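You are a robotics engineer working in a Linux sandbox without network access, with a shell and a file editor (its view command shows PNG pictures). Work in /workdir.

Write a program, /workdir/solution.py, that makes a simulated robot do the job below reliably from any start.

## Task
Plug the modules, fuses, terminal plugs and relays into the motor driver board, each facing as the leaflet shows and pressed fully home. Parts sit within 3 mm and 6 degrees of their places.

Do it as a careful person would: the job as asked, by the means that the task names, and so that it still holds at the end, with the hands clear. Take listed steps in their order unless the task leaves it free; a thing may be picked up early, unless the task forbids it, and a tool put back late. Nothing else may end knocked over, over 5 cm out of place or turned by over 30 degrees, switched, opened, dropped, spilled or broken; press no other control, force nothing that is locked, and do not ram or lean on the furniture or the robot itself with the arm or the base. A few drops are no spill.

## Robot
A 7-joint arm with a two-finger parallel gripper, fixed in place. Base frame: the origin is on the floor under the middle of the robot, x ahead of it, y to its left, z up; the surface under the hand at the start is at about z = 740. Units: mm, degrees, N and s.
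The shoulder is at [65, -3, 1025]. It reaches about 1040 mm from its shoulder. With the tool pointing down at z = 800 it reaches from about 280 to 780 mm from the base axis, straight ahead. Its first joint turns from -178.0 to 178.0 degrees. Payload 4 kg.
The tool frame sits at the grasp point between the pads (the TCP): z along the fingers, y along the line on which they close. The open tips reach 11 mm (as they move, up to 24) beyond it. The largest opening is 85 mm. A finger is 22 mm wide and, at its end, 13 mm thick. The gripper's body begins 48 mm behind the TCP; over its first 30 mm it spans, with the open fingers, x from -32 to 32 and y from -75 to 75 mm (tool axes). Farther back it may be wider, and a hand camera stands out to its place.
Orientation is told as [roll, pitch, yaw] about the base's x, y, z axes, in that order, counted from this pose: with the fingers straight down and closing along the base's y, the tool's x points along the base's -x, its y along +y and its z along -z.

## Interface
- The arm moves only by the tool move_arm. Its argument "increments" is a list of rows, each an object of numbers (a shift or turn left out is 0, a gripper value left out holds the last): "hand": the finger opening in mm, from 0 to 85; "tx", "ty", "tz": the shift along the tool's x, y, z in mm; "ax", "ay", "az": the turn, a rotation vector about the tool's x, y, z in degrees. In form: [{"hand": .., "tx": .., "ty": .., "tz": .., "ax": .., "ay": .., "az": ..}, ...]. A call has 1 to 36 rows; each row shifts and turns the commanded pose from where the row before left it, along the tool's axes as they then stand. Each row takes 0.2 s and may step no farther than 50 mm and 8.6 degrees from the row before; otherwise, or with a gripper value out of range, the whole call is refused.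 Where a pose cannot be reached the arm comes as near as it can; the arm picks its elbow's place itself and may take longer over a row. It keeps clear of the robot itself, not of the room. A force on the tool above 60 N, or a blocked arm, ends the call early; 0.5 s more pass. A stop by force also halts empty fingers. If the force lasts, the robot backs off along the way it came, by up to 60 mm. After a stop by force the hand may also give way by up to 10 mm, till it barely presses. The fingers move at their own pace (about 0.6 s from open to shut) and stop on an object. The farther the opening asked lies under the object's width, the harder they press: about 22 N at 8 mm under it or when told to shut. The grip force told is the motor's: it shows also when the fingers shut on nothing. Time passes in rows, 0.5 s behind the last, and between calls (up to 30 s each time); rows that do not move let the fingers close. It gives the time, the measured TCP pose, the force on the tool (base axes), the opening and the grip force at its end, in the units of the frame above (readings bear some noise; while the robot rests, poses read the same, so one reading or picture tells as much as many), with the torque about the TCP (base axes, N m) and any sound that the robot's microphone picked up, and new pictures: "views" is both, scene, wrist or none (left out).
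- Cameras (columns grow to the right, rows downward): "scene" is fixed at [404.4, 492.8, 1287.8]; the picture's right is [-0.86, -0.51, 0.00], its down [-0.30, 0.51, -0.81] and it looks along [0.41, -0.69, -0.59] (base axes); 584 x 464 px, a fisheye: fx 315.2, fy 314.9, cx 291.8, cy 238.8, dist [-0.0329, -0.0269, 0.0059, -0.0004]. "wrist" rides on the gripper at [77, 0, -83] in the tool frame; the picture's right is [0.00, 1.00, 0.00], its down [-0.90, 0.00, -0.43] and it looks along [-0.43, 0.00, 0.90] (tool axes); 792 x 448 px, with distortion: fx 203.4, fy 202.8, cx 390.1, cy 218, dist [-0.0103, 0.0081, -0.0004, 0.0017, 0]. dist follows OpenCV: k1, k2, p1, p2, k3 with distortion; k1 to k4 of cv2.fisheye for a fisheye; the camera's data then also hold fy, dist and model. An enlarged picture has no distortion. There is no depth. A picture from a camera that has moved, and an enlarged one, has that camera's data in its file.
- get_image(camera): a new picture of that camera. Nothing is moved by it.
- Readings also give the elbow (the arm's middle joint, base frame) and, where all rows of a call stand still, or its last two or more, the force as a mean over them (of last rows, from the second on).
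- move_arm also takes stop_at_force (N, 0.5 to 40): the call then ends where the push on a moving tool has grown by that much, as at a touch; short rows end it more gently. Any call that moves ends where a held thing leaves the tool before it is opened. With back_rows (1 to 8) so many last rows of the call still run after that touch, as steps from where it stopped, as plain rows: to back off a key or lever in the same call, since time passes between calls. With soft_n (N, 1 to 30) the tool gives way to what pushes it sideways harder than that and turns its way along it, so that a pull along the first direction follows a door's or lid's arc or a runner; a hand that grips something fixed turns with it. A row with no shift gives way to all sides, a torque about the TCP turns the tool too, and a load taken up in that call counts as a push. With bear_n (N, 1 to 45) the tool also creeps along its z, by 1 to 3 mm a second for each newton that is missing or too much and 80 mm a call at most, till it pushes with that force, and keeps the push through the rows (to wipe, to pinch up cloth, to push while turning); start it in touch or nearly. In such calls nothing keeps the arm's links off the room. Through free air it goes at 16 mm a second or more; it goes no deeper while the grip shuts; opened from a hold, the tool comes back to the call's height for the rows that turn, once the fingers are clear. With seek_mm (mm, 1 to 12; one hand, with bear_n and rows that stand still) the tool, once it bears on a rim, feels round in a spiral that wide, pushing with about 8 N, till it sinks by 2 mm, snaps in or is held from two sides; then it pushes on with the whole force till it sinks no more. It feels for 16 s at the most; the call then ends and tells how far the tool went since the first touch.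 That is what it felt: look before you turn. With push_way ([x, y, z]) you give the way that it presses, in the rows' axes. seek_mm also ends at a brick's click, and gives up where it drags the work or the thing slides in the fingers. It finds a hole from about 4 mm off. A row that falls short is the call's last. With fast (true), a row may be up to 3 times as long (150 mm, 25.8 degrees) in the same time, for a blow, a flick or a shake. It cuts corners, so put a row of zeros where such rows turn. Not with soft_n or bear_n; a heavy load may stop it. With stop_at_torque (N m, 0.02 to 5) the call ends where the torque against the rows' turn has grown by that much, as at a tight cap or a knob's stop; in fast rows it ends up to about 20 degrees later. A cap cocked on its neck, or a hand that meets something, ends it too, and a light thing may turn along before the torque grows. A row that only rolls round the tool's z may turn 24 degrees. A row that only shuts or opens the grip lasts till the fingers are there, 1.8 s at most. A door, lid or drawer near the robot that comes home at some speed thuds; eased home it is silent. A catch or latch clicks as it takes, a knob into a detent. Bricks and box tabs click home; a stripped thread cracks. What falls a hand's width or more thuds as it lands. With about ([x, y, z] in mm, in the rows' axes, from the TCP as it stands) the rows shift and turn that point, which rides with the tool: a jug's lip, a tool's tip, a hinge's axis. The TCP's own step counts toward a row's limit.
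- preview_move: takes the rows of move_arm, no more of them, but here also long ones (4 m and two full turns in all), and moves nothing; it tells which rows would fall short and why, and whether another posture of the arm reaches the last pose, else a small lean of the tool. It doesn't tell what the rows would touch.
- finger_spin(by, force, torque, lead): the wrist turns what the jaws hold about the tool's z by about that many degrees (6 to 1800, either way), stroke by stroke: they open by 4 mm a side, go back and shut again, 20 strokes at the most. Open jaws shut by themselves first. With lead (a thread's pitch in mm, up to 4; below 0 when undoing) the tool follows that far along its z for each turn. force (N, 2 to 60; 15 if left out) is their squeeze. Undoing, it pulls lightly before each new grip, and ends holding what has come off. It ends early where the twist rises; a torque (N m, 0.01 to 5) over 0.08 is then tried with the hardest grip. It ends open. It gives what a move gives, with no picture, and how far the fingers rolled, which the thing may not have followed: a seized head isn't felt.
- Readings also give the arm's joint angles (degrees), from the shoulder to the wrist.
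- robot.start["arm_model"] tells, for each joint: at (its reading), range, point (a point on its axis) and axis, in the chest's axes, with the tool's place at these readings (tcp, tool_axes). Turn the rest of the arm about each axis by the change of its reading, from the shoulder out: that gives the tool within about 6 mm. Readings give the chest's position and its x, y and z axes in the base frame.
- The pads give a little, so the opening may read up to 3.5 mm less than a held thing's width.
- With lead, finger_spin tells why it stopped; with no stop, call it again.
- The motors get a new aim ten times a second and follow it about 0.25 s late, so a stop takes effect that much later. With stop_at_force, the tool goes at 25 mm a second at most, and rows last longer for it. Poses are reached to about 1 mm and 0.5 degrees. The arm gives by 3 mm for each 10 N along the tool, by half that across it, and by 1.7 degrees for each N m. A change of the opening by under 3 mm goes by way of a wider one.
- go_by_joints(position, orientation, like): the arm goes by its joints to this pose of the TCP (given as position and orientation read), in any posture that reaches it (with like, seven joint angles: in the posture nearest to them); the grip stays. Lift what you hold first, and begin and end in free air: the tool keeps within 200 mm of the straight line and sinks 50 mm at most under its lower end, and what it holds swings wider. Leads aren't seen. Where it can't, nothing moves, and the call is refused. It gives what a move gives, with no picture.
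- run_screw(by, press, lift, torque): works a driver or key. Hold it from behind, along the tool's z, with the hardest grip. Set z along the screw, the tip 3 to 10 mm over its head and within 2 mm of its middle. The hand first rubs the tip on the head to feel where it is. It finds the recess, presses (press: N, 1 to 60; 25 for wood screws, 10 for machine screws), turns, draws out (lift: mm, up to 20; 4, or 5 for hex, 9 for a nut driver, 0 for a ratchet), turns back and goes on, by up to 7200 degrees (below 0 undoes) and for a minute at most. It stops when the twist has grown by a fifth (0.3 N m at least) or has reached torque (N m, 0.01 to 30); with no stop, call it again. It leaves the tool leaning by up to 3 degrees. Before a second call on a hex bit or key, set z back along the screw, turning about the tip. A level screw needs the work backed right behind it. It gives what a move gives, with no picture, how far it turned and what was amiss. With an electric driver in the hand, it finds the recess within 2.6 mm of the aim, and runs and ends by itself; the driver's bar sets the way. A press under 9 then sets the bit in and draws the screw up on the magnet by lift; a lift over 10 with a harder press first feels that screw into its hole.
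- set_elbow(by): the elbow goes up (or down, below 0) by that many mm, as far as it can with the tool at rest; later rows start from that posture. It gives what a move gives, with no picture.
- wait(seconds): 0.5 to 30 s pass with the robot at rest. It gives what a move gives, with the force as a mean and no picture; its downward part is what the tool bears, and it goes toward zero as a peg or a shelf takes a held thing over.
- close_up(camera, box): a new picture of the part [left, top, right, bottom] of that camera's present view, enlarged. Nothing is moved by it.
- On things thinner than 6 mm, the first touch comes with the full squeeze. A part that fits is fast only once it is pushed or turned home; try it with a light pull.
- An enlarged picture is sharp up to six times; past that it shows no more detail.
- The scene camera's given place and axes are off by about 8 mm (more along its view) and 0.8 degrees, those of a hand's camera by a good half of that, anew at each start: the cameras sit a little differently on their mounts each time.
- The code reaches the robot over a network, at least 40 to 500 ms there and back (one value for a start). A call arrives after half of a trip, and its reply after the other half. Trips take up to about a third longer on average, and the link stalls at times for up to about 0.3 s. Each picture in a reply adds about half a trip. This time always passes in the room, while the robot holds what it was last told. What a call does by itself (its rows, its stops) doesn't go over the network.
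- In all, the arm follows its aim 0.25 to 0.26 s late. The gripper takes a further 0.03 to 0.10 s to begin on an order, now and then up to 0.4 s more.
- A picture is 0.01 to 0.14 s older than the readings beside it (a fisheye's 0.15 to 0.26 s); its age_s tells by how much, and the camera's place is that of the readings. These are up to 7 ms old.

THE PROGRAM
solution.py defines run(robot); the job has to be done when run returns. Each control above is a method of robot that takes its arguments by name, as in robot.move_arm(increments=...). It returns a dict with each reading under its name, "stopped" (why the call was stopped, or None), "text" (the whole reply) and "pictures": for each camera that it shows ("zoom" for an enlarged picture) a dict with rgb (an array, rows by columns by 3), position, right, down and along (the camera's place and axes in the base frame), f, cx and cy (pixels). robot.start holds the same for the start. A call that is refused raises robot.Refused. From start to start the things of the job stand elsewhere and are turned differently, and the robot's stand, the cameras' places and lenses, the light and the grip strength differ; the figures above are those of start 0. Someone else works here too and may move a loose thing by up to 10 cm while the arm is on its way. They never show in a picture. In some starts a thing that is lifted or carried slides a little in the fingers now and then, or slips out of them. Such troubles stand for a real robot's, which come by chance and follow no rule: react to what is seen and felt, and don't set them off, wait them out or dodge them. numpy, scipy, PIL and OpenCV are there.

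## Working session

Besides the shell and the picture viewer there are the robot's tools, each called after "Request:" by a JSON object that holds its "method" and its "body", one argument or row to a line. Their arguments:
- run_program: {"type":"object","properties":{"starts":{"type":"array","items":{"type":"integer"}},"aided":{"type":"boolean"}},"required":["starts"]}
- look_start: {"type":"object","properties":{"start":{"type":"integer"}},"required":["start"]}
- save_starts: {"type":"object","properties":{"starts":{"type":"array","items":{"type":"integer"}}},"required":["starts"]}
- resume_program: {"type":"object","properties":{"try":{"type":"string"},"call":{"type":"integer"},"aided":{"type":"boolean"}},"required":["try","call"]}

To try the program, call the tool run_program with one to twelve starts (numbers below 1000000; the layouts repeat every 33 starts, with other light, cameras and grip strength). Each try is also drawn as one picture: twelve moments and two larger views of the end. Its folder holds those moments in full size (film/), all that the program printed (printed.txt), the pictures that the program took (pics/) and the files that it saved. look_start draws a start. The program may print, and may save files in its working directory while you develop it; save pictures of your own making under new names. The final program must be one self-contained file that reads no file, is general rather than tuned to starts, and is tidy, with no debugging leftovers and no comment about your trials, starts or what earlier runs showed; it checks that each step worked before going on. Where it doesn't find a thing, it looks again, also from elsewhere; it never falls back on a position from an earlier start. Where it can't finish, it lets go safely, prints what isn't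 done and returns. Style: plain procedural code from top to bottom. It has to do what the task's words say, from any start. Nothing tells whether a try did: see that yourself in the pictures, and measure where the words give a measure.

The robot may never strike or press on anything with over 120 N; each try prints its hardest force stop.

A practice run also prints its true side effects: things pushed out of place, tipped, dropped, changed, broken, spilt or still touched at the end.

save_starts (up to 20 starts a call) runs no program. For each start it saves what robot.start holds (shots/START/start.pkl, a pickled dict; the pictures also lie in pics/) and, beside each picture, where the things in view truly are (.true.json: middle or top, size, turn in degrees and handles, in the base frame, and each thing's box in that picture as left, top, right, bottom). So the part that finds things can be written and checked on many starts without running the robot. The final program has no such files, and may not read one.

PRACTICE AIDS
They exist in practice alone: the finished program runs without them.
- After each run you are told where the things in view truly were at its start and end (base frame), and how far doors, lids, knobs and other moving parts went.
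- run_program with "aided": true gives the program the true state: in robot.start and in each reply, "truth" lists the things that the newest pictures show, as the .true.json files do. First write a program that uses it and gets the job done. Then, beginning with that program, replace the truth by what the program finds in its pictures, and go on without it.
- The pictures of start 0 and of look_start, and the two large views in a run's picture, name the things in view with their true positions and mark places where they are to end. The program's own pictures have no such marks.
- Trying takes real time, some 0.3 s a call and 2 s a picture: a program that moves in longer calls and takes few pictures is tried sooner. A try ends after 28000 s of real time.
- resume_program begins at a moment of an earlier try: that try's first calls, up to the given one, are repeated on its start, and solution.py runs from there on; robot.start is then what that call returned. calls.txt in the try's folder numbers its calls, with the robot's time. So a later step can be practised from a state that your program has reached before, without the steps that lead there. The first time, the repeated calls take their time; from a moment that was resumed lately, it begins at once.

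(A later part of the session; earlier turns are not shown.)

```bash
cd /workdir; cat src/40_motion*
```

```text
# ---------------------------------------------------------------------------------------------
# Moving
# ---------------------------------------------------------------------------------------------

ROW_KEYS = ("tx", "ty", "tz", "ax", "ay", "az")


class Setback(Exception):
    """A step didn't work out; the part has to be looked at and planned for again."""


def note(reply):
    axes = Rotation.from_euler("xyz", reply["orientation"], degrees=True).as_matrix() @ TOOL_DOWN
    job.reading, job.tool = reply, make_pose(axes, reply["position"])
    job.snapped |= "snap" in str(reply.get("heard"))
    if job.held is not None:
        job.held.pose = job.tool @ job.held.grip


def check_hold():
    if job.held is not None and job.reading["opening"] < job.held.width - 4.5:
        job.held, job.aim = None, job.tool
        raise Setback("it slipped out of the fingers")


def rows_through(poses):
    """The rows that take the commanded pose through the poses."""
    steps = inverse(np.array([job.aim] + list(poses[:-1]))) @ np.array(poses)
    turns = Rotation.from_matrix(steps[:, :3, :3]).as_rotvec(degrees=True)
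    return [dict(zip(ROW_KEYS, map(float, row))) for row in np.c_[steps[:, :3, 3], turns]]


def straight(start, end, stride):
    """Poses on the straight way to `end`, at most `stride` mm and a quarter as many degrees apart."""
    distance, angle = apart(start, end)
    count = max(1, int(np.ceil(max(distance / stride, angle / min(max(stride / 4, 1), 8)))))
    shares = np.arange(1, count + 1)[:, None] / count
    return list(twisted(start, np.zeros(3), shares * difference(start, end)))


def follow(poses, opening=None, **options):
    """Move through the poses, one row each; tells whether the arm went on to the end."""
    for first in range(0, len(poses), 36):
        way = np.array([job.aim] + list(poses[first:first + 36]))
        rows = rows_through(way[1:])
        if opening is not None:
            rows[0]["hand"] = float(opening)
        note(job.robot.move_arm(increments=rows, **options))
        check_hold()
        if job.reading["stopped"]:
            fine = np.array([pose for pair in zip(way, way[1:]) for pose in straight(*pair, 0.3)])
            job.aim = fine[np.linalg.norm(fine[:, :3, 3] - job.tool[:3, 3], axis=1).argmin()]
            if apart(job.aim, job.tool)[0] > 2 or apart(job.aim, job.tool)[1] > 1:
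                job.aim = job.tool
            return False
        job.aim = way[-1]
    return True


def correct_aim(gain):
    """Draw the estimate of the commanded pose towards the pose that the free tool has taken."""
    job.aim = twisted(job.aim, np.zeros(3), gain * difference(job.aim, job.tool))


def slide(goal, stride=20, opening=None):
    """Move straight through free air."""
    arrived = follow(straight(job.aim, goal, stride) + [goal], opening)
    correct_aim(0.35)
    return arrived


def edge_to(goal, tolerance):
    """Get to a nearby pose within a tolerance, if the joints allow that."""
    for _ in range(6):
        follow([goal] * 2)
        if apart(job.tool, goal)[0] < tolerance or job.reading["stopped"]:
            break
        correct_aim(0.6)
        tolerance *= 1.15


def feel(goal, force, stride=2):
    """Move straight until something pushes back; tells whether it did."""
    return not follow(straight(job.aim, goal, stride), stop_at_force=force)


def set_fingers(opening, rows=4):
    follow([job.aim] * rows, opening)


def to_polar(pose, last_joint):
    """Radius, bearing and height about the shoulder, the tool's lean (2) and its roll."""
    x, y, z = pose[:3, 3] - job.shoulder
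    bearing = np.degrees(np.arctan2(y, x))
    axes = turn("z", -bearing) @ pose[:3, :3]
    lean = unit(np.cross(-UP, axes[:, 2])) * np.arccos(np.clip(-axes[2, 2], -1, 1))
    level = Rotation.from_rotvec(-lean).as_matrix() @ axes
    roll = np.degrees(np.arctan2(level[1, 0], level[0, 0]))
    roll += 360 * np.round((last_joint - roll) / 360)
    return np.array([np.hypot(x, y), bearing, z, *np.degrees(lean[:2]), roll])


def from_polar(polar):
    radius, bearing, height = polar[:, :3].T
    lean = Rotation.from_rotvec(np.c_[polar[:, 3:5], 0 * radius], degrees=True).as_matrix()
    frame = turn("z", bearing)
    return make_pose(frame @ lean @ turn("z", polar[:, 5] + 180) @ TOOL_DOWN,
                     job.shoulder + radius[:, None] * frame[:, :, 0] + height[:, None] * UP)


def row_lengths(poses):
    """How many full rows it takes from each pose to the next."""
    steps = inverse(poses[:-1]) @ poses[1:]
    return np.maximum(np.linalg.norm(steps[:, :3, 3], axis=1) / 46,
                      np.degrees(Rotation.from_matrix(steps[:, :3, :3]).magnitude()) / 7.9)


def route(stations):
    """Poses, a quarter of a row apart, through stations in polar form, slowing down at each."""
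    poses = [from_polar(stations[0][None])[0]]
    for start, end in zip(stations, stations[1:]):
        shares = np.linspace(0, 1, 21)
        way = np.r_[0, np.cumsum(row_lengths(from_polar(start + shares[:, None] * (end - start))))]
        if way[-1] > 0.01:
            rows = int(np.ceil(way[-1] + 0.6))
            pace = np.repeat(np.r_[np.ones(rows - 1), 0.4], 4)
            shares = np.interp(np.cumsum(pace) / pace.sum() * way[-1], way, shares)
            poses += list(from_polar(start + shares[:, None] * (end - start)))
    return np.array(poses)


def room_around(poses, openings, bodies, enough):
    """The least gap between the bodies and the hand with what it holds, at each pose."""
    boxes = np.r_[finger_boxes(min(openings), max(openings)), hand_boxes(max(openings))]
    gaps = clearance(poses, boxes, bodies, enough)
    if job.held is not None:
        solid = KINDS[job.held.name].solid
        gaps = np.minimum(gaps, clearance(poses @ job.held.grip, solid, bodies, enough))
    return gaps


def keeps_clear(poses, openings, bodies, margin=14):
    """Whether a way keeps a margin from the bodies; near its ends it may be as close as they are."""
    gaps = room_around(poses, openings, bodies, margin)
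    way = np.r_[0, np.cumsum(row_lengths(poses))]
    needed = np.minimum(np.minimum(gaps[0] + 3 * way, gaps[-1] + 3 * (way[-1] - way)), margin)
    return (gaps >= needed - 3).all()


def routes(goal):
    """Ways to a goal: the direct one, then higher ones, then those that begin or end along the tool."""
    poses = job.aim, goal
    last_joints = job.reading["joint angles"][6], posture(goal[None])[0][0, 6]
    start, end = map(to_polar, poses, last_joints)
    yield [start, end]
    for backs, height in itertools.product(((0, 0), (0, 90), (90, 0), (90, 90)),
                                           (90, 110, 135, 180, 250)):
        height += job.table - job.shoulder[2]
        drawn = [shifted(pose, -back * pose[:3, 2]) for pose, back in zip(poses, backs)]
        above = [np.r_[polar[:2], max(polar[2], height), polar[3:]]
                 for polar in map(to_polar, drawn, last_joints)]
        upright = [np.r_[np.clip(polar[0], 380, 520), polar[1], height, 0, 0, polar[5]]
                   for polar in above]
        for between in ([], upright[:1], upright[1:], upright):
            yield [start, above[0], *between, above[1], end]


def falls_short(poses):
    """Whether the arm itself says that it couldn't follow the poses."""
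    picks = np.unique(np.linspace(0, len(poses) - 1, 36).round().astype(int))
    try:
        reply = job.robot.preview_move(increments=rows_through([poses[pick] for pick in picks]))
    except job.robot.Refused:
        return True
    return "would fall short" in reply


def within_reach(poses):
    """Whether a way stays within easy reach once it has got there."""
    fine = np.isfinite(posture(poses)[1])
    return fine[fine.argmax():].all()


def unwind():
    """Bring a wound-up arm back to its usual posture, in the free air high above the table."""
    start = to_polar(job.aim, job.reading["joint angles"][6])
    high = np.array([380, start[1], job.table + 330 - job.shoulder[2], 0, 0, start[5]])
    follow(list(route([start, start + [0, 0, 70, 0, 0, 0], high])[4::4]))
    for lean, roll in itertools.product((40, 20, 0), (0, 90, -90)):
        rest = from_polar(np.array([[high[0] + 5 * lean, *high[1:3], 0, -lean, roll]]))
        angles = Rotation.from_matrix(rest[0, :3, :3] @ TOOL_DOWN).as_euler("xyz", degrees=True)
        try:
            note(job.robot.go_by_joints(position=rest[0, :3, 3].tolist(), orientation=angles.tolist(),
                                        like=posture(rest)[0][0].tolist()))
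        except job.robot.Refused:
            continue
        break
    job.aim = job.tool
    check_hold()


def travel(goal, opening=None):
    """Go to a pose on a way that is free and within reach."""
    if abs(job.reading["joint angles"][2]) > 90 or abs(job.reading["joint angles"][4]) > 105:
        unwind()
    openings = [job.reading["opening"]] + [opening] * (opening is not None)
    for stations in routes(goal):
        poses = route(stations)
        if len(poses) < 2:
            return slide(goal, opening=opening)
        rows = list(poses[4::4])
        if not (keeps_clear(poses, openings, [table_body(TALLEST_PART)])
                and keeps_clear(poses, openings, surroundings(but=job.held))
                and within_reach(poses[4::2]) and not falls_short(rows)):
            continue
        arrived = follow(rows + [goal], opening)
        distance, angle = apart(job.tool, goal)
        correct_aim(0.8 if distance < 4 and angle < 2 else 1)
        if not arrived or distance > 8 or angle > 4:
            raise Setback(f"the arm was stopped on its way ({job.reading['stopped']})")
        return
    raise Setback("there is no free way for the arm")
```

```bash
cd /workdir; cat src/50_find*
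```

```text
# ---------------------------------------------------------------------------------------------
# Finding the board, the leaflet and the parts
# ---------------------------------------------------------------------------------------------

ON_TABLE = np.diag([0.0, 0, 1, 1, 1, 0])  # the twists that keep a thing flat on the table
SIGHT_ANGLE = 12  # between the tool's axis and the line of sight to what is looked at
PART_COLOURS = sorted({COLOUR[kind.colour] for kind in KINDS.values()})


def aimed(heading, slant, point, distance, roll=0):
    """Tool poses in which the camera sees a point from a distance, clear of the fingers.

    The line of sight leans by `slant` towards `heading` (the top of the picture), by `roll` aside.
    """
    axes = turn("z", heading + 180) @ turn("y", slant) @ turn("x", roll) @ TOOL_DOWN
    eyes = point - distance * axes[..., 2]
    axes = axes @ turn("y", SIGHT_ANGLE)
    return make_pose(axes, eyes - axes @ job.mount[:3, 3])


def bearing_of(point):
    x, y, _ = point - job.shoulder
    return np.degrees(np.arctan2(y, x))


def survey(round_):
    """Pictures of the whole table from high above; each round has other points of view."""
    stations = [(bearing, 430, 0) for bearing in (58, 7, -44)]
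    stations += [(bearing, 740, 17) for bearing in (-30, -5, 20, 45)]
    rise = max(job.table + 350 - job.aim[2, 3], 0) * (job.leaflet is None)
    slide(shifted(job.aim, rise * UP), 30)
    views = []
    for bearing, radius, slant in stations[::1 if bearing_of(job.tool[:3, 3]) > 0 else -1]:
        point = job.shoulder + radius * turn("z", bearing + 9 * np.sin(2 * round_))[:, 0]
        point[2] = job.table
        pose = aimed(bearing + 30 * np.sin(2 * round_), slant + 6 * round_, point, 450 + 2 * slant)
        try:
            travel(pose, 85)
        except Setback:
            continue
        views.append(look(point, 480))
    return views


def commonest_colour(views):
    """The colour that most of the pictures' pixels have."""
    pixels = np.vstack([view.rgb[::6, ::6].reshape(-1, 3) for view in views])
    logs = np.log(pixels + 8)
    hues = logs[:, [0, 2]] - logs[:, [1]]
    alike = np.ones(len(pixels), bool)
    for radius in (0.15, 0.08, 0.05):
        alike = np.linalg.norm(hues - np.median(hues[alike], axis=0), axis=1) < radius
    return np.median(pixels[alike], axis=0)


def grid(length, width, spacing):
    """Points that fill a rectangle round the origin."""
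    xs, ys = (np.linspace(-size / 2, size / 2, int(size / spacing) + 2) for size in (length, width))
    return np.array([(x, y, 0) for x in xs for y in ys])


def rim(length, width, spacing):
    return edge_points(np.array([box(0, 0, length, width, 0, 0)]), spacing)[0]


def fit_standing(marks, views, height):
    """The pose of a large thing that faces the robot more or less.

    A mark is some of its points, a colour (None for any but the table's), and +1 if the points
    have that colour or -1 if they don't.
    """
    layers = []
    for view in views:
        tone = tones(cv2.resize(view.rgb, None, fx=0.5, fy=0.5, interpolation=cv2.INTER_AREA))
        table = likeness(tone, COLOUR["table"])
        lens = np.diag([view.focal / 2, view.focal / 2, 1])
        lens[:2, 2] = (view.centre + 0.5) / 2 + 0.5
        for points, colour, sign in marks:
            values = 2 - table if colour is None else likeness(tone, COLOUR[colour]) - table - 1
            values = cv2.GaussianBlur(np.clip(values, -1, 1), (0, 0), 1)
            layers.append((lens @ inverse(view.camera)[:3], points, np.pad(sign * values, 1)))

    def score(poses):
        total = np.zeros(len(poses))
        for projection, points, values in layers:
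            matrix = projection @ poses
            image = np.swapaxes(matrix[:, :, :3] @ points.T + matrix[:, :, 3:], 1, 2)
            total += lookup(values, image[..., :2] / np.maximum(image[..., 2:], 1)).sum(1)
        return total

    positions = job.random.uniform([380, -350, height], [950, 450, height], (6000, 3))
    poses = make_pose(turn("z", job.random.uniform(-140, -40, len(positions))), positions)
    stages = [(150, 5, 8, 30), (50, 8, 3, 10), (10, 20, 0.8, 3)]
    return climb(score, poses, np.zeros(3), stages, ON_TABLE)[0][0]


def find_board(views):
    marks = [(np.r_[grid(260, 160, 30), rim(274, 174, 15)], "board", 1),
             (rim(286, 186, 15), "board", -1)]
    for low, high in FIXTURE.boxes[:2]:
        centre, (length, width, _) = np.r_[(low + high)[:2] / 2, high[2]], high - low
        marks += [(centre + rim(length - 10, width - 10, 20), "tray", 1),
                  (centre + rim(length + 10, width + 10, 20), "tray", -1)]
    return fit_standing(marks, views, job.table + BOARD_HEIGHT)


def find_leaflet(views):
    sheet = make_pose(turn("x", 90 - LEAFLET_LEAN)) @ make_pose(position=[0, LEAFLET_LENGTH / 2, 0])
    inner, outer = (rim(LEAFLET_WIDTH + grow, LEAFLET_LENGTH + grow, 10) for grow in (-8, 14))
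    face = grid(LEAFLET_WIDTH - 30, LEAFLET_LENGTH - 30, 45)
    marks = [(place(sheet, inner[inner[:, 1] < 60]), "white", 1), (place(sheet, face), None, 1),
             (place(sheet, outer[outer[:, 1] < 60]), None, -1)]
    return fit_standing(marks, views, job.table)


@lru_cache(maxsize=None)
def printed_outlines():
    """Points on the outlines that are printed round the sockets, and the lines' directions."""
    boxes = [box(x, y, *SOCKETS[KINDS[name].socket][3:], 0, 0) for _, name, x, y in PLACES]
    points, _, along = edge_points(np.array(boxes), 2.5)
    return points, along


def outlines_in_view(view, board):
    points = place(board, printed_outlines()[0])
    sockets = FIXTURE.boxes[-len(PLACES):] + [[-0.6, -0.6, 0], [0.6, 0.6, 0]]
    blockers = [(board, sockets), (view.tool, finger_boxes(view.opening, view.opening))]
    return inside(view, project(view, points), 10) & ~hidden(blockers, view.camera[:3, 3], points)


def apparent_board(view):
    """The board's pose as this one view shows it."""
    red = np.log(view.rgb[..., 0] + 20)
    lines = np.minimum(cv2.morphologyEx(red, cv2.MORPH_TOPHAT, np.ones((7, 7), np.uint8)), 0.6)
    lines = cv2.GaussianBlur(lines, (0, 0), 1.8) - cv2.GaussianBlur(lines, (0, 0), 6)
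    points = printed_outlines()[0][outlines_in_view(view, job.board)][::2]

    def score(poses):
        return lookup(lines, project(view, place_many(poses, points))).sum(1)

    twists = job.random.normal(size=(8000, 6)) * [0, 0, 0.01, 7, 7, 7]
    return climb(score, twisted(job.board, np.zeros(3), twists), np.zeros(3),
                 [(60, 8, 0.5, 2), (10, 20, 0.3, 0.7)])[0][0]


def match_outlines(view, board, reach):
    """The outline points that show in a view, their pixels and the lines' normals there."""
    seen = outlines_in_view(view, board)
    points, along = (values[seen] for values in printed_outlines())
    pixels, normals = image_normals(view, place(board, points), along @ board[:3, :3].T)
    lines = profiles(np.ascontiguousarray(view.rgb[..., 0]), pixels, normals, reach + 3)
    offsets, merit = best_peaks(lines[:, 3:-3], lines[:, 3:-3] - (lines[:, 6:] + lines[:, :-6]) / 2)
    clear = merit > 8
    return points[clear], (pixels + offsets[:, None] * normals)[clear], normals[clear]


def calibrate(views, boards, height=None):
    """Fit the camera's mount and the board's pose to the print; gives the share that agrees.

    `boards` is where the board seems to be in each view, `height` its height if that is known.
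    """
    def board_pose(values):
        return twisted(job.board, np.zeros(3), np.r_[0, 0, values[6:10]])

    def misses(values, matches):
        jitters = values[10:].reshape(-1, 3)
        errors = []
        for view, jitter, (points, pixels, normals) in zip(views, jitters, matches):
            camera = shifted(mounted(view.told, values[:6]), jitter)
            seen = project(view, place(board_pose(values), points), camera)
            errors.append(((seen - pixels) * normals).sum(1))
        return errors

    def residuals(values, matches):
        off_level = 0 if height is None else board_pose(values)[2, 3] - height
        errors = np.concatenate(misses(values, matches))
        return np.r_[errors / (1 + (errors / tolerance) ** 2) ** 0.25, 6 * values[10:], 9 * off_level]

    values = np.r_[job.mount_error, np.zeros(4 + 3 * len(views))]
    for reach, tolerance in ((4, 2.0), (3, 0.6), (3, 0.4)):
        matches = [match_outlines(view, board, reach) for view, board in zip(views, boards)]
        scales = np.r_[[0.01] * 3, [1] * 3, 0.01, np.ones(len(values) - 7)]
        values = least_squares(residuals, values, x_scale=scales, args=(matches,), max_nfev=25).x
        for view in views:
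            view.camera = mounted(view.told, values[:6])
        boards = [shifted(board_pose(values), -jitter) for jitter in values[10:].reshape(-1, 3)]
    shares = [np.mean(abs(errors) < 1) for errors in misses(values, matches)]
    job.mount_error, job.board = values[:6], board_pose(values)
    job.table = job.board[2, 3] - BOARD_HEIGHT
    return np.array(shares)


def view_poses(point, distance):
    """Free poses from which the camera sees a point, their directions of view and their costs."""
    heading, slant, roll = np.array(list(itertools.product(
        range(-135, 136, 15), range(-45, 46, 15), range(-40, 41, 20))), float).T
    poses = aimed(bearing_of(point) + heading, slant, point, distance, roll)
    directions = unit(point - (poses @ job.mount)[:, :3, 3])
    angles, strain = posture(poses)
    lowest = place_many(poses, corners(finger_boxes(85, 85)).reshape(-1, 3))[..., 2].min(1)
    usable = np.isfinite(strain) & (directions[:, 2] < -0.55) & (lowest > job.table + 52)
    usable[usable] = room_around(poses[usable], [85], surroundings(), 20) > 14
    poses, directions, angles, strain = (values[usable] for values in (poses, directions, angles, strain))
    costs = strain + abs(angles - job.reading["joint angles"]).max(1) / 60
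    for body_pose, boxes in surroundings()[1:]:
        for aside in np.r_[np.eye(3), -np.eye(3)[:2]] * 7:
            origin = place(inverse(body_pose), point + aside)
            if not ((origin > boxes[:, 0]) & (origin < boxes[:, 1])).all(1).any():
                costs += 0.7 * (cast(boxes, origin, -directions @ body_pose[:3, :3])[0] < distance)
    return poses, directions, costs


def look_anew(point, span, earlier, distance=190, wish=None):
    """A view of a point from another direction than the earlier ones, if possible along `wish`."""
    poses, directions, costs = (np.concatenate(values) for values in zip(
        view_poses(point, distance), view_poses(point, distance + 70)))
    costs += 1.5 * (np.linalg.norm((poses @ job.mount)[:, :3, 3] - point, axis=1) > distance + 30)
    for view in earlier:
        cosines = directions @ unit(point - view.camera[:3, 3])
        costs += np.maximum(58 - np.degrees(np.arccos(np.clip(cosines, -1, 1))), 0) / 8
    if wish is not None:
        costs -= 4 * directions @ wish
    for choice in np.argsort(costs)[:40:5]:
        try:
            travel(poses[choice], 85)
        except Setback:
            continue
        return look(point, span)
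    raise Setback("it can't be seen from near by")


def board_views(round_):
    """Views of the board from all round."""
    views = []
    for x, heading, slant in ((-50, -110, -28), (-50, -70, 30), (50, -25, 14), (0, 10, -18),
                              (50, 70, 30), (50, 110, -28)):
        point = place(job.board, np.array([x, 0.0, 0]))
        try:
            travel(aimed(heading + 15 * round_, slant - 5 * round_, point, 215))
        except Setback:
            continue
        views.append(look(point, 150))
    return views


def sightings(views, threshold=1.0):
    """Patches in the views that no known thing explains: their place and their colours' areas."""
    found = []
    for view in views:
        paint_backdrop(view)
        scale = pixels_per_mm(view, on_level(view, np.array([[396.0, 224.0]]), job.table)[0])
        maps = evidence(view, PART_COLOURS, 2.5 * scale)
        stack = np.array([maps[colour] for colour in PART_COLOURS])
        mask = cv2.GaussianBlur(stack.max(0), (0, 0), 1.6 * scale) > threshold
        count, labels = cv2.connectedComponents(mask.astype(np.uint8))
        for label in range(1, count):
            rows, columns = np.nonzero(labels == label)
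            centre = np.array([[columns.mean(), rows.mean()]])
            point = on_level(view, centre, job.table + 9)[0]
            cell = pixels_per_mm(view, point) ** -2
            radius = np.linalg.norm((point - job.shoulder)[:2])
            if 25 < len(rows) * cell < 3500 and 150 < radius < 950 and on_table(point):
                values = stack[:, rows, columns]
                areas = ((values > values.max(0) - 1) & (values > threshold)).sum(1) * cell
                found.append((point, areas))
    spots = []
    for point, areas in sorted(found, key=lambda patch: -patch[1].sum()):
        near = [spot for spot in spots if np.linalg.norm(spot.points[0] - point) < 24]
        if near:
            near[0].points.append(point)
            near[0].areas = near[0].areas + areas
        else:
            spots.append(SimpleNamespace(points=[point], areas=areas))
    for spot in spots:
        spot.point = np.mean(spot.points, axis=0)
        pixels = [project(view, spot.point) for view in views]
        chances = sum(inside(view, pixel, 4) and lookup(view.backdrop, pixel) != ANY_COLOUR
                      for view, pixel in zip(views, pixels))
        spot.areas = dict(zip(PART_COLOURS, spot.areas / len(spot.points)))
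        spot.share = len(spot.points) / max(chances, len(spot.points))
    return spots


def on_table(point):
    """Whether a point lies on the stretch of the table round the board."""
    x, y, _ = place(inverse(job.board), point)
    return abs(x) < 590 and -350 < y < 420


def free_spots(near, but=None, taken=()):
    """Points on the table within easy reach, the roomiest and nearest first."""
    points = grid(400, 1000, 20) + [500, job.board[1, 3], job.table]
    radii = np.linalg.norm((points - job.shoulder)[:, :2], axis=1)
    points = points[(radii > 380) & (radii < 620)]
    bodies = surroundings(but)[1:]
    bodies += [(make_pose(position=point), np.array([box(0, 0, 50, 50, 0, 9)])) for point in taken]
    gaps = clearance(make_pose(position=points), np.array([box(0, 0, 1, 1, 0, 40)]), bodies, 90)
    return points[np.argsort(np.linalg.norm(points - near, axis=1) - 12 * gaps)]


def feel_table(taken):
    """The table's height, from a light touch of the shut fingers away from the taken points."""
    for spot in free_spots(job.tool[:3, 3], taken=taken)[:40:15]:
        touch = make_pose(turn("z", bearing_of(spot) + 180) @ TOOL_DOWN, spot + tip_reach(0) * UP)
        travel(shifted(touch, 60 * UP), 0)
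        touched = (feel(shifted(touch, 6 * UP), 3, stride=5)
                   or feel(shifted(touch, -6 * UP), 3, stride=0.7))
        height = job.tool[2, 3] - tip_reach(0)
        slide(shifted(touch, 60 * UP))
        if touched and abs(height - job.table) < 3:
            return height
    return job.table


def set_up():
    """Find the board and the leaflet and calibrate the camera; gives the views of the table."""
    for round_ in range(3):
        job.table, job.mount_error = TABLE_GUESS, np.zeros(6)
        views = survey(round_)
        if len(views) < 3:
            continue
        job.table_colour = commonest_colour(views)
        job.board, job.leaflet = find_board(views), find_leaflet(views)
        close = board_views(round_)
        if len(close) < 4 or calibrate(close, [apparent_board(view) for view in close]).min() < 0.7:
            continue
        for view in views:
            view.camera = mounted(view.told, job.mount_error)
        job.leaflet = find_leaflet(views)
        height = feel_table([spot.point for spot in sightings(views)])
        calibrate(close, [job.board] * len(close), height + BOARD_HEIGHT)
        return views
    raise Setback("the board wasn't found")


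def missing():
    """The names of the parts that aren't accounted for, with their numbers."""
    return Counter(name for _, name, _, _ in PLACES) - Counter(
        part.name for part in job.loose + job.fitted)


def resemblance(name, spot):
    """How much a patch looks like a kind of part; 0 is the most."""
    kind = KINDS[name]
    own = spot.areas[COLOUR[kind.colour]]
    if kind.colour == "black":
        own = max(own, spot.areas[COLOUR["grey"]])
    foreign = max(spot.areas[COLOUR[colour]] for colour in ("orange", "red", "purple", "green")
                  if colour != kind.colour and (colour, kind.colour) != ("orange", "brown"))
    return np.log(spot.share) - abs(np.log((own + 10) / kind.area)) - foreign / 200


def overlaps(fit, parts):
    bodies = [part_body(part) for part in parts]
    return clearance(fit.pose[None], KINDS[fit.name].grips, bodies)[0] < -2


def face_hidden(fit):
    """Whether a display lies on its face, so that no view can tell which way round it is."""
    return fit.name == "display module" and fit.pose[2, 2] < -0.7


def inspect(point):
    """Look closely at a point and note the part that lies there; tells whether there is one."""
    views, wish = [], None
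    for count in range(1, 5):
        try:
            views.append(look_anew(point, 80, views, wish=wish))
        except Setback:
            return False
        spots = [spot for view in views[-2:] for spot in sightings([view], 0.5)
                 if np.linalg.norm(spot.point - point) < 32]
        names = [name for name in KINDS if any(resemblance(name, spot) > -2 for spot in spots)]
        if count == 1:
            continue
        fits = [search_pose(name, views[-3:], point, 7) for name in names]
        fits = [fit for fit in fits if fit.match > 0.5 and not overlaps(fit, job.loose + job.fitted)]
        if not fits:
            return False
        fit = max(fits, key=lambda fit: fit.merit)
        sure = fit.agreement > 0.5 and (fit.lead > CLEAR_LEAD or face_hidden(fit))
        if sure or (count == 4 and fit.agreement > 0.38):
            job.loose.append(SimpleNamespace(name=fit.name, pose=fit.pose, tried=[],
                                             lead=fit.lead, confirmed=False))
            return True
        if fit.agreement < 0.25 and count == 3:
            return False
        point, wish = middle_of(fit), -fit.pose[:3, 2] if fit.agreement > 0.38 else None
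    return False


def follow_up(views, threshold, least):
    """Inspect the patches in the views that look most like the missing parts, the nearest first."""
    spots, tried = sightings(views, threshold), Counter()
    while True:
        chosen = []
        for name, count in missing().items():
            ranked = sorted(spots, key=lambda spot: -resemblance(name, spot))[:count]
            chosen += [(name, spot) for spot in ranked
                       if resemblance(name, spot) > least and tried[name] < 6]
        if not chosen:
            return
        name, spot = min(chosen, key=lambda pair: np.linalg.norm(pair[1].point - job.tool[:3, 3]))
        known = len(job.loose)
        if inspect(spot.point) and name in missing() and job.loose[-1].name != name:
            if np.linalg.norm(middle_of(job.loose[-1]) - spot.point) > 14:
                inspect(spot.point)
        tried[name] += len(job.loose) == known
        spots = [other for other in spots if other is not spot and all(
            np.linalg.norm(middle_of(part) - other.point) > 16 for part in job.loose[known:])]


def search_for(name, near=None):
    """Look for a missing part: where it was last, then round there, then all over the table."""
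    if near is not None:
        point = np.r_[near[:2], near[2] - above_ground(near) + 8]
        views = []
        for span in (200, 300, 420):
            try:
                views.append(look_anew(point, span, views, distance=0.4 * span + 150, wish=-UP))
            except Setback:
                continue
            follow_up(views, 1.0, -1.5)
            if name not in missing():
                return
        if inspect(point) and name not in missing():
            return
    for round_ in range(3):
        follow_up(survey(round_ + 1 - job.searches % 2), 0.5 if round_ else 1.0, -2.5 - round_)
        if name not in missing():
            return
    job.searches += 1
```

```bash
cd /workdir; cat src/60_plan*
```

```text
# ---------------------------------------------------------------------------------------------
# Choosing how to grip
# ---------------------------------------------------------------------------------------------

HOVER = 50  # how far above a grip the hand arrives and leaves


def pad_fits(face, along, aside):
    """Places for a pad on a face's points: how far it goes along and aside, and the grip's weakness."""
    depths, sides = face @ along, face @ aside
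    step = max(np.ptp(depths) / 14, 0.7)
    tips, offsets = (values.ravel() for values in np.meshgrid(
        np.arange(depths.min() + 2.5, depths.max() + 2, step),
        np.arange(-12, 12.1, 2) + (sides.min() + sides.max()) / 2))
    touched = ((depths < tips[:, None]) & (depths > tips[:, None] - 30)
               & (abs(sides - offsets[:, None]) < FINGER_WIDTH / 2)).astype(float)
    counts = np.maximum(touched.sum(1), 1)
    centres = touched @ face / counts[:, None]
    radii = np.sqrt(np.maximum(touched @ (face ** 2).sum(1) / counts - (centres ** 2).sum(1), 0.1))
    off_axis = np.linalg.norm(centres[:, :2], axis=1)
    off_pad = abs(centres @ aside - offsets)
    weakness = 5 / radii + 12 / np.sqrt(counts) + 0.7 * off_axis / radii + 0.04 * off_pad
    return tips, offsets, weakness


@lru_cache(maxsize=None)
def grasps(name):
    """All ways to grip a kind of part: the tool's poses in its frame, the widths and weaknesses."""
    kind, found = KINDS[name], []
    for (low, high), closing in itertools.product(kind.grips, (0, 1)):
        width, spans = high[closing] - low[closing], [np.arange(a + 0.35, b, 0.7) for a, b in zip(low, high)]
        spans[closing] = [0]
        face = np.array(list(itertools.product(*spans)))
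        across = np.eye(3)[closing]
        for angle in np.arange(-180, 180, 7.5):
            along = turn("xy"[closing], angle) @ -UP
            aside = np.cross(across, along)
            tips, offsets, weakness = pad_fits(face, along, aside)
            points = (np.outer(tips - tip_reach(width), along) + np.outer(offsets, aside)
                      + across * (low + high) / 2)
            for sign in (1, -1):
                poses = make_pose(np.c_[sign * aside, sign * across, along], points)
                boxes = np.r_[finger_boxes(width + 0.2, width + 8), hand_boxes(width)]
                boxes[:, 1, 2] += 1
                good = weakness < min(weakness.min() + 5, 9)
                good[good] = clearance(poses[good], boxes, [(make_pose(), kind.solid)], 1) > 0
                found += [(pose, width, weak, len(found)) for pose, weak in zip(poses[good], weakness[good])]
    poses, widths, weakness, firsts = map(np.array, zip(*found))
    return SimpleNamespace(poses=poses, widths=widths, weakness=weakness, firsts=firsts)


def lean_of(poses):
    return np.degrees(np.arccos(np.clip(-poses[..., 2, 2], -1, 1)))


def way_out(tools):
    """The direction in which the open fingers come and go: as near to up as their pads allow."""
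    return unit(UP - tools[..., 2:3, 1] * tools[..., :3, 1])


def reach_costs(tools):
    """The arm's strain at tool poses and above them; infinite where it can't get there."""
    costs = np.where(lean_of(tools) < 66, 0.0, np.inf)
    for height in (0, HOVER):
        some = np.isfinite(costs)
        if some.any():
            costs[some] += posture(shifted(tools[some], height * UP))[1]
    return costs


def room_costs(tools, widths, openings, bodies, least=0.35):
    """How tight it is for the hand at tool poses and on its way there; infinite where it collides."""
    costs = np.zeros(len(tools))
    for width, opening in set(zip(widths, openings)):
        for height in (0, 6, 15, 30, HOVER):
            some = np.flatnonzero((widths == width) & (openings == opening) & np.isfinite(costs))
            if not len(some):
                break
            poses = shifted(tools[some], height * way_out(tools[some]))
            fingers = clearance(poses, finger_boxes(opening if height else width, opening), bodies, 2.5)
            hand = clearance(poses, hand_boxes(opening), bodies, 8)
            tight = np.where((fingers > least) & (hand > 3), 0.3 * (2.5 - fingers) + 0.15 * (8 - hand), np.inf)
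            costs[some] = np.maximum(costs[some], tight)
    return costs


def seat_of(spot):
    """The pose of the part that sits at one of the PLACES."""
    _, name, x, y = spot
    return job.board @ make_pose(position=[x, y, SOCKETS[KINDS[name].socket][2]])


def seating_costs(part, seat, poses, widths):
    """The cost of pushing a part into a seat with each of some grasps."""
    tools = seat @ poses
    costs = reach_costs(tools) + (lean_of(tools) / 40) ** 2
    some = np.isfinite(costs)
    costs[some] += room_costs(tools[some], widths[some], widths[some] + 6, surroundings(part))
    return costs


def lying_poses(name, point):
    """The poses in which a part may be set down at a point of the table, and their risks."""
    kind, poses, risks = KINDS[name], [], []
    for index, (down, tip) in enumerate(rests(name)):
        if tip > 7:
            pose = levelled(make_pose(position=-kind.middle), kind.middle, down)
            pose = shifted(pose, -place(pose, kind.hull)[:, 2].min() * UP)
            poses += list(make_pose(turn("z", np.arange(0, 360, 20)), point) @ pose)
            risks += [2.5 + 20 / tip + 4 * job.toppled[name, index]] * 18
    return np.array(poses), np.array(risks)


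def outlook(part, seat, point):
    """What it costs to get a part into a seat, with or without setting it down at a point.

    Gives, for each grasp, the cost of seating it and of setting it down first; and, for each way
    of lying there, the pose, the cost from there on and the best next grasp.
    """
    options = grasps(part.name)
    direct = np.min([seating_costs(part, pose, options.poses, options.widths)
                     for pose in twins(part.name, seat)], axis=0) + options.weakness
    if KINDS[part.name].socket == "fuse":  # seen from straight above, its tilt doesn't show
        sights = unit(KINDS[part.name].middle - place_many(options.poses, CAMERA_PLACE[None])[:, 0])
        direct += 2.5 * (sights[:, 2] < -0.88)
    lying, risks = lying_poses(part.name, point)
    leaders, groups = np.unique(options.firsts, return_inverse=True)
    holds = np.empty((len(lying), len(direct)), np.float32)
    for first in range(0, len(lying), 18):
        tools = lying[first] @ options.poses
        costs = np.where(lean_of(tools) < 58, 0.5 * (lean_of(tools) / 45) ** 2, np.inf)
        some = np.isfinite(costs)
        costs[some] += room_costs(tools[some], options.widths[some], options.widths[some] + 10,
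                                  [table_body()])
        turned = (lying[first:first + 18, None] @ options.poses[leaders]).reshape(-1, 4, 4)
        holds[first:first + 18] = costs + reach_costs(turned).reshape(18, -1)[:, groups]
    onward = direct
    for _ in range(2):
        values = risks + (holds + onward).min(1)
        following = (holds + onward).argmin(1)
        aside = (holds + values[:, None]).min(0) + 0.6 * options.weakness
        onward = np.minimum(direct, aside)
    return SimpleNamespace(direct=direct, aside=aside, lying=lying, values=values, following=following)


def holding_costs(tools, widths, openings, bodies):
    """The cost of bringing the fingers round a loose part at each of some tool poses."""
    costs = 0.5 * (lean_of(tools) / 45) ** 2 + reach_costs(tools)
    some = np.isfinite(costs)
    costs[some] += room_costs(tools[some], widths[some], openings[some], bodies)
    return costs


def retry_costs(part, tools):
    """The cost of coming at a part from a side from which it has been tried before."""
    axes = part.pose[:3, :3].T @ tools[:, :3, :3]
    return sum(3.0 * (np.einsum("nij,ij->n", axes, tried) > 2.85) for tried in part.tried)


def seat_for(part):
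    """The seat that a part of this kind is to go to next."""
    return next(seat_of(spot) for spot in job.todo + PLACES if spot[1] == part.name)


def plan_grip(part, seat=None):
    """The best way to take hold of a part for a seat, or just to move it; None if there is none."""
    options, bodies = grasps(part.name), surroundings(part)
    point = free_spots(middle_of(part), part)[0]
    ahead = outlook(part, seat_for(part) if seat is None else seat, point)
    direct = (ahead.direct <= ahead.aside) & (seat is not None)
    tools, plans = part.pose @ options.poses, []
    onward = np.where(direct, ahead.direct, ahead.aside) + retry_costs(part, tools)
    for spare in (4.5, 2):
        openings = options.widths + 2 * spare
        costs = onward + holding_costs(tools, options.widths, openings, bodies) + 2 / spare
        best = costs.argmin()
        plans.append(SimpleNamespace(
            action="plug" if direct[best] else "move", part=part, tool=tools[best],
            width=options.widths[best], opening=openings[best], cost=costs[best]))
    plan = min(plans, key=lambda plan: plan.cost)
    return plan if np.isfinite(plan.cost) else None


def pushers(part, frames, offsets):
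    """Tool poses in which the shut fingers stand ready to push a part along the frames' x axes."""
    count, fingers = len(frames), finger_boxes(0, 0)
    axes = (frames @ turn("y", job.random.choice([-45, -30, -15, 0, 0, 15, 30, 45], count))
            @ turn("z", 90 * job.random.integers(4, size=count)) @ TOOL_DOWN)
    points = middle_of(part) + offsets[:, None] * frames[:, :, 1]
    tools = make_pose(axes, points - tip_reach(0) * axes[:, :, 2])
    levels = place(part.pose, KINDS[part.name].hull)[:, 2]
    heights = levels.min() + np.ptp(levels) * job.random.choice([0.25, 0.25, 0.45, 0.7], count)
    tools[:, 2, 3] += heights - place_many(tools, corners(fingers).reshape(-1, 3))[..., 2].min(1)
    tight = np.arange(count)
    while len(tight):
        tools[tight, :3, 3] -= frames[tight, :, 0]
        tight = tight[clearance(tools[tight], fingers, [part_body(part)], 2) < 1]
    return tools


def pushed(part, way, length):
    """The pose in which a part ends when the flat of the fingers has pushed it along a way."""
    kind = KINDS[part.name]
    pose = levelled(part.pose, kind.middle, rests(part.name)[rest_of(part.name, part.pose)][0])
    edge = pose[:3, abs(pose[2, :3]).argmin()]
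    skew = np.arctan2(np.cross(edge, way)[2], edge @ way)
    squared = (skew + np.pi / 4) % (np.pi / 2) - np.pi / 4
    pose = twisted(pose, kind.middle, np.r_[0, 0, squared, length * way])
    return shifted(pose, -above_ground(place(pose, kind.hull)).min() * UP)


def awkwardness(part, poses):
    """How hard it would be to grip a part that lies the same way up at about each of some poses."""
    options, middle = grasps(part.name), KINDS[part.name].middle
    tools = poses[0] @ options.poses
    tips = place_many(tools, corners(finger_boxes(20, 20)).reshape(-1, 3))[..., 2].min(1)
    usable = (lean_of(tools) < 50) & (tips > place(poses[0], KINDS[part.name].hull)[:, 2].min())
    some = job.random.permutation(np.flatnonzero(usable))[:120]
    widths, total = np.tile(options.widths[some], len(poses)), 0
    for skew in np.radians([-12, 0, 12]):
        skewed = twisted(poses, middle, np.array([0, 0, skew, 0, 0, 0]))
        tools = (skewed[:, None] @ options.poses[some]).reshape(-1, 4, 4)
        costs = holding_costs(tools, widths, widths + 8, surroundings(part))
        total += np.minimum(costs.reshape(len(poses), -1).min(1), 8) / 3
    middles = poses[:, :3, :3] @ middle + poses[:, :3, 3]
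    free = free_spots(middle_of(part), part)[0]
    return total + np.linalg.norm(middles - free, axis=1) / 150


def plan_push(part):
    """A push that slides a part to where it can be gripped more easily, or None."""
    kind, bodies = KINDS[part.name], surroundings(part)
    headings = job.random.choice(np.r_[0:360:15, 0:360:90, 0:360:90], 9000)
    frames = job.board[:3, :3] @ turn("z", headings)
    offsets, shut = job.random.uniform(-11, 11, len(frames)), np.zeros(len(frames))
    tools, ways = pushers(part, frames, offsets), frames[:, :, 0]
    costs = holding_costs(tools, shut, shut, bodies) + retry_costs(part, tools) + (offsets / 8) ** 2
    core, plans = kind.grips + [[1.5] * 3, [-1.5] * 3], {}
    for length in range(7, 130, 7):
        some = np.flatnonzero(np.isfinite(costs))
        if not len(some):
            break
        moved = shifted(tools[some], length * ways[some])
        free = ((clearance(moved, finger_boxes(0, 0), bodies, 1) > 0.5)
                & (clearance(moved, hand_boxes(0), bodies, 4) > 3)
                & (clearance(shifted(part.pose, length * ways[some]), core, bodies, 1) > 0)
                & np.isfinite(reach_costs(moved)))
        costs[some[~free]] = np.inf
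        for index in sorted(some[free], key=lambda index: -costs[index]):
            plans[headings[index], length] = SimpleNamespace(
                action="push", part=part, tool=tools[index], way=ways[index], length=length,
                cost=costs[index] + length / 80 + 20 / length)
    if not plans:
        return None
    plans = list(plans.values())
    ends = np.array([pushed(part, plan.way, plan.length) for plan in plans])
    return plans[np.argmin(awkwardness(part, ends) + [plan.cost for plan in plans])]


def resting_places(part):
    """Tool poses that set the held part down well for its next grip, the best first."""
    options, bodies = grasps(part.name), surroundings(part)
    spots = free_spots(middle_of(part), part)
    for _ in range(3):
        ahead = outlook(part, seat_for(part), spots[0])
        tools, widths = ahead.lying @ inverse(part.grip), np.full(len(ahead.lying), part.width)
        costs = (np.minimum(ahead.values, 60) + reach_costs(tools) + 0.5 * (lean_of(tools) / 45) ** 2
                 + room_costs(tools, widths, widths + 8, bodies, least=-3))
        widths = options.widths[ahead.following]
        costs += np.minimum(room_costs(ahead.lying @ options.poses[ahead.following], widths,
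                                       widths + 9, bodies), 6)
        costs += abs(posture(tools)[0] - job.reading["joint angles"]).max(1) / 300
        yield from (tools[choice] for choice in np.argsort(costs)[:3] if np.isfinite(costs[choice]))
        spots = spots[np.linalg.norm(spots - spots[0], axis=1) > 90]
    yield from places_as_it_hangs(part)


def places_as_it_hangs(part):
    """Tool poses that bring the held part down on a free spot without tipping it."""
    middle, tips = middle_of(part), corners(finger_boxes(part.width, part.width)).reshape(-1, 3)
    lowest = np.r_[place(part.pose, KINDS[part.name].hull), place(job.tool, tips)][:, 2].min()
    hanging = shifted(job.tool, -np.r_[middle[:2], lowest - 0.5])
    for spot in free_spots(middle, part)[:60:12]:
        tools = make_pose(turn("z", np.arange(0, 360, 20)), spot) @ hanging
        widths = np.full(len(tools), part.width)
        costs = reach_costs(tools) + room_costs(tools, widths, widths + 8, surroundings(part), -3)
        if np.isfinite(costs.min()):
            yield tools[costs.argmin()]
```

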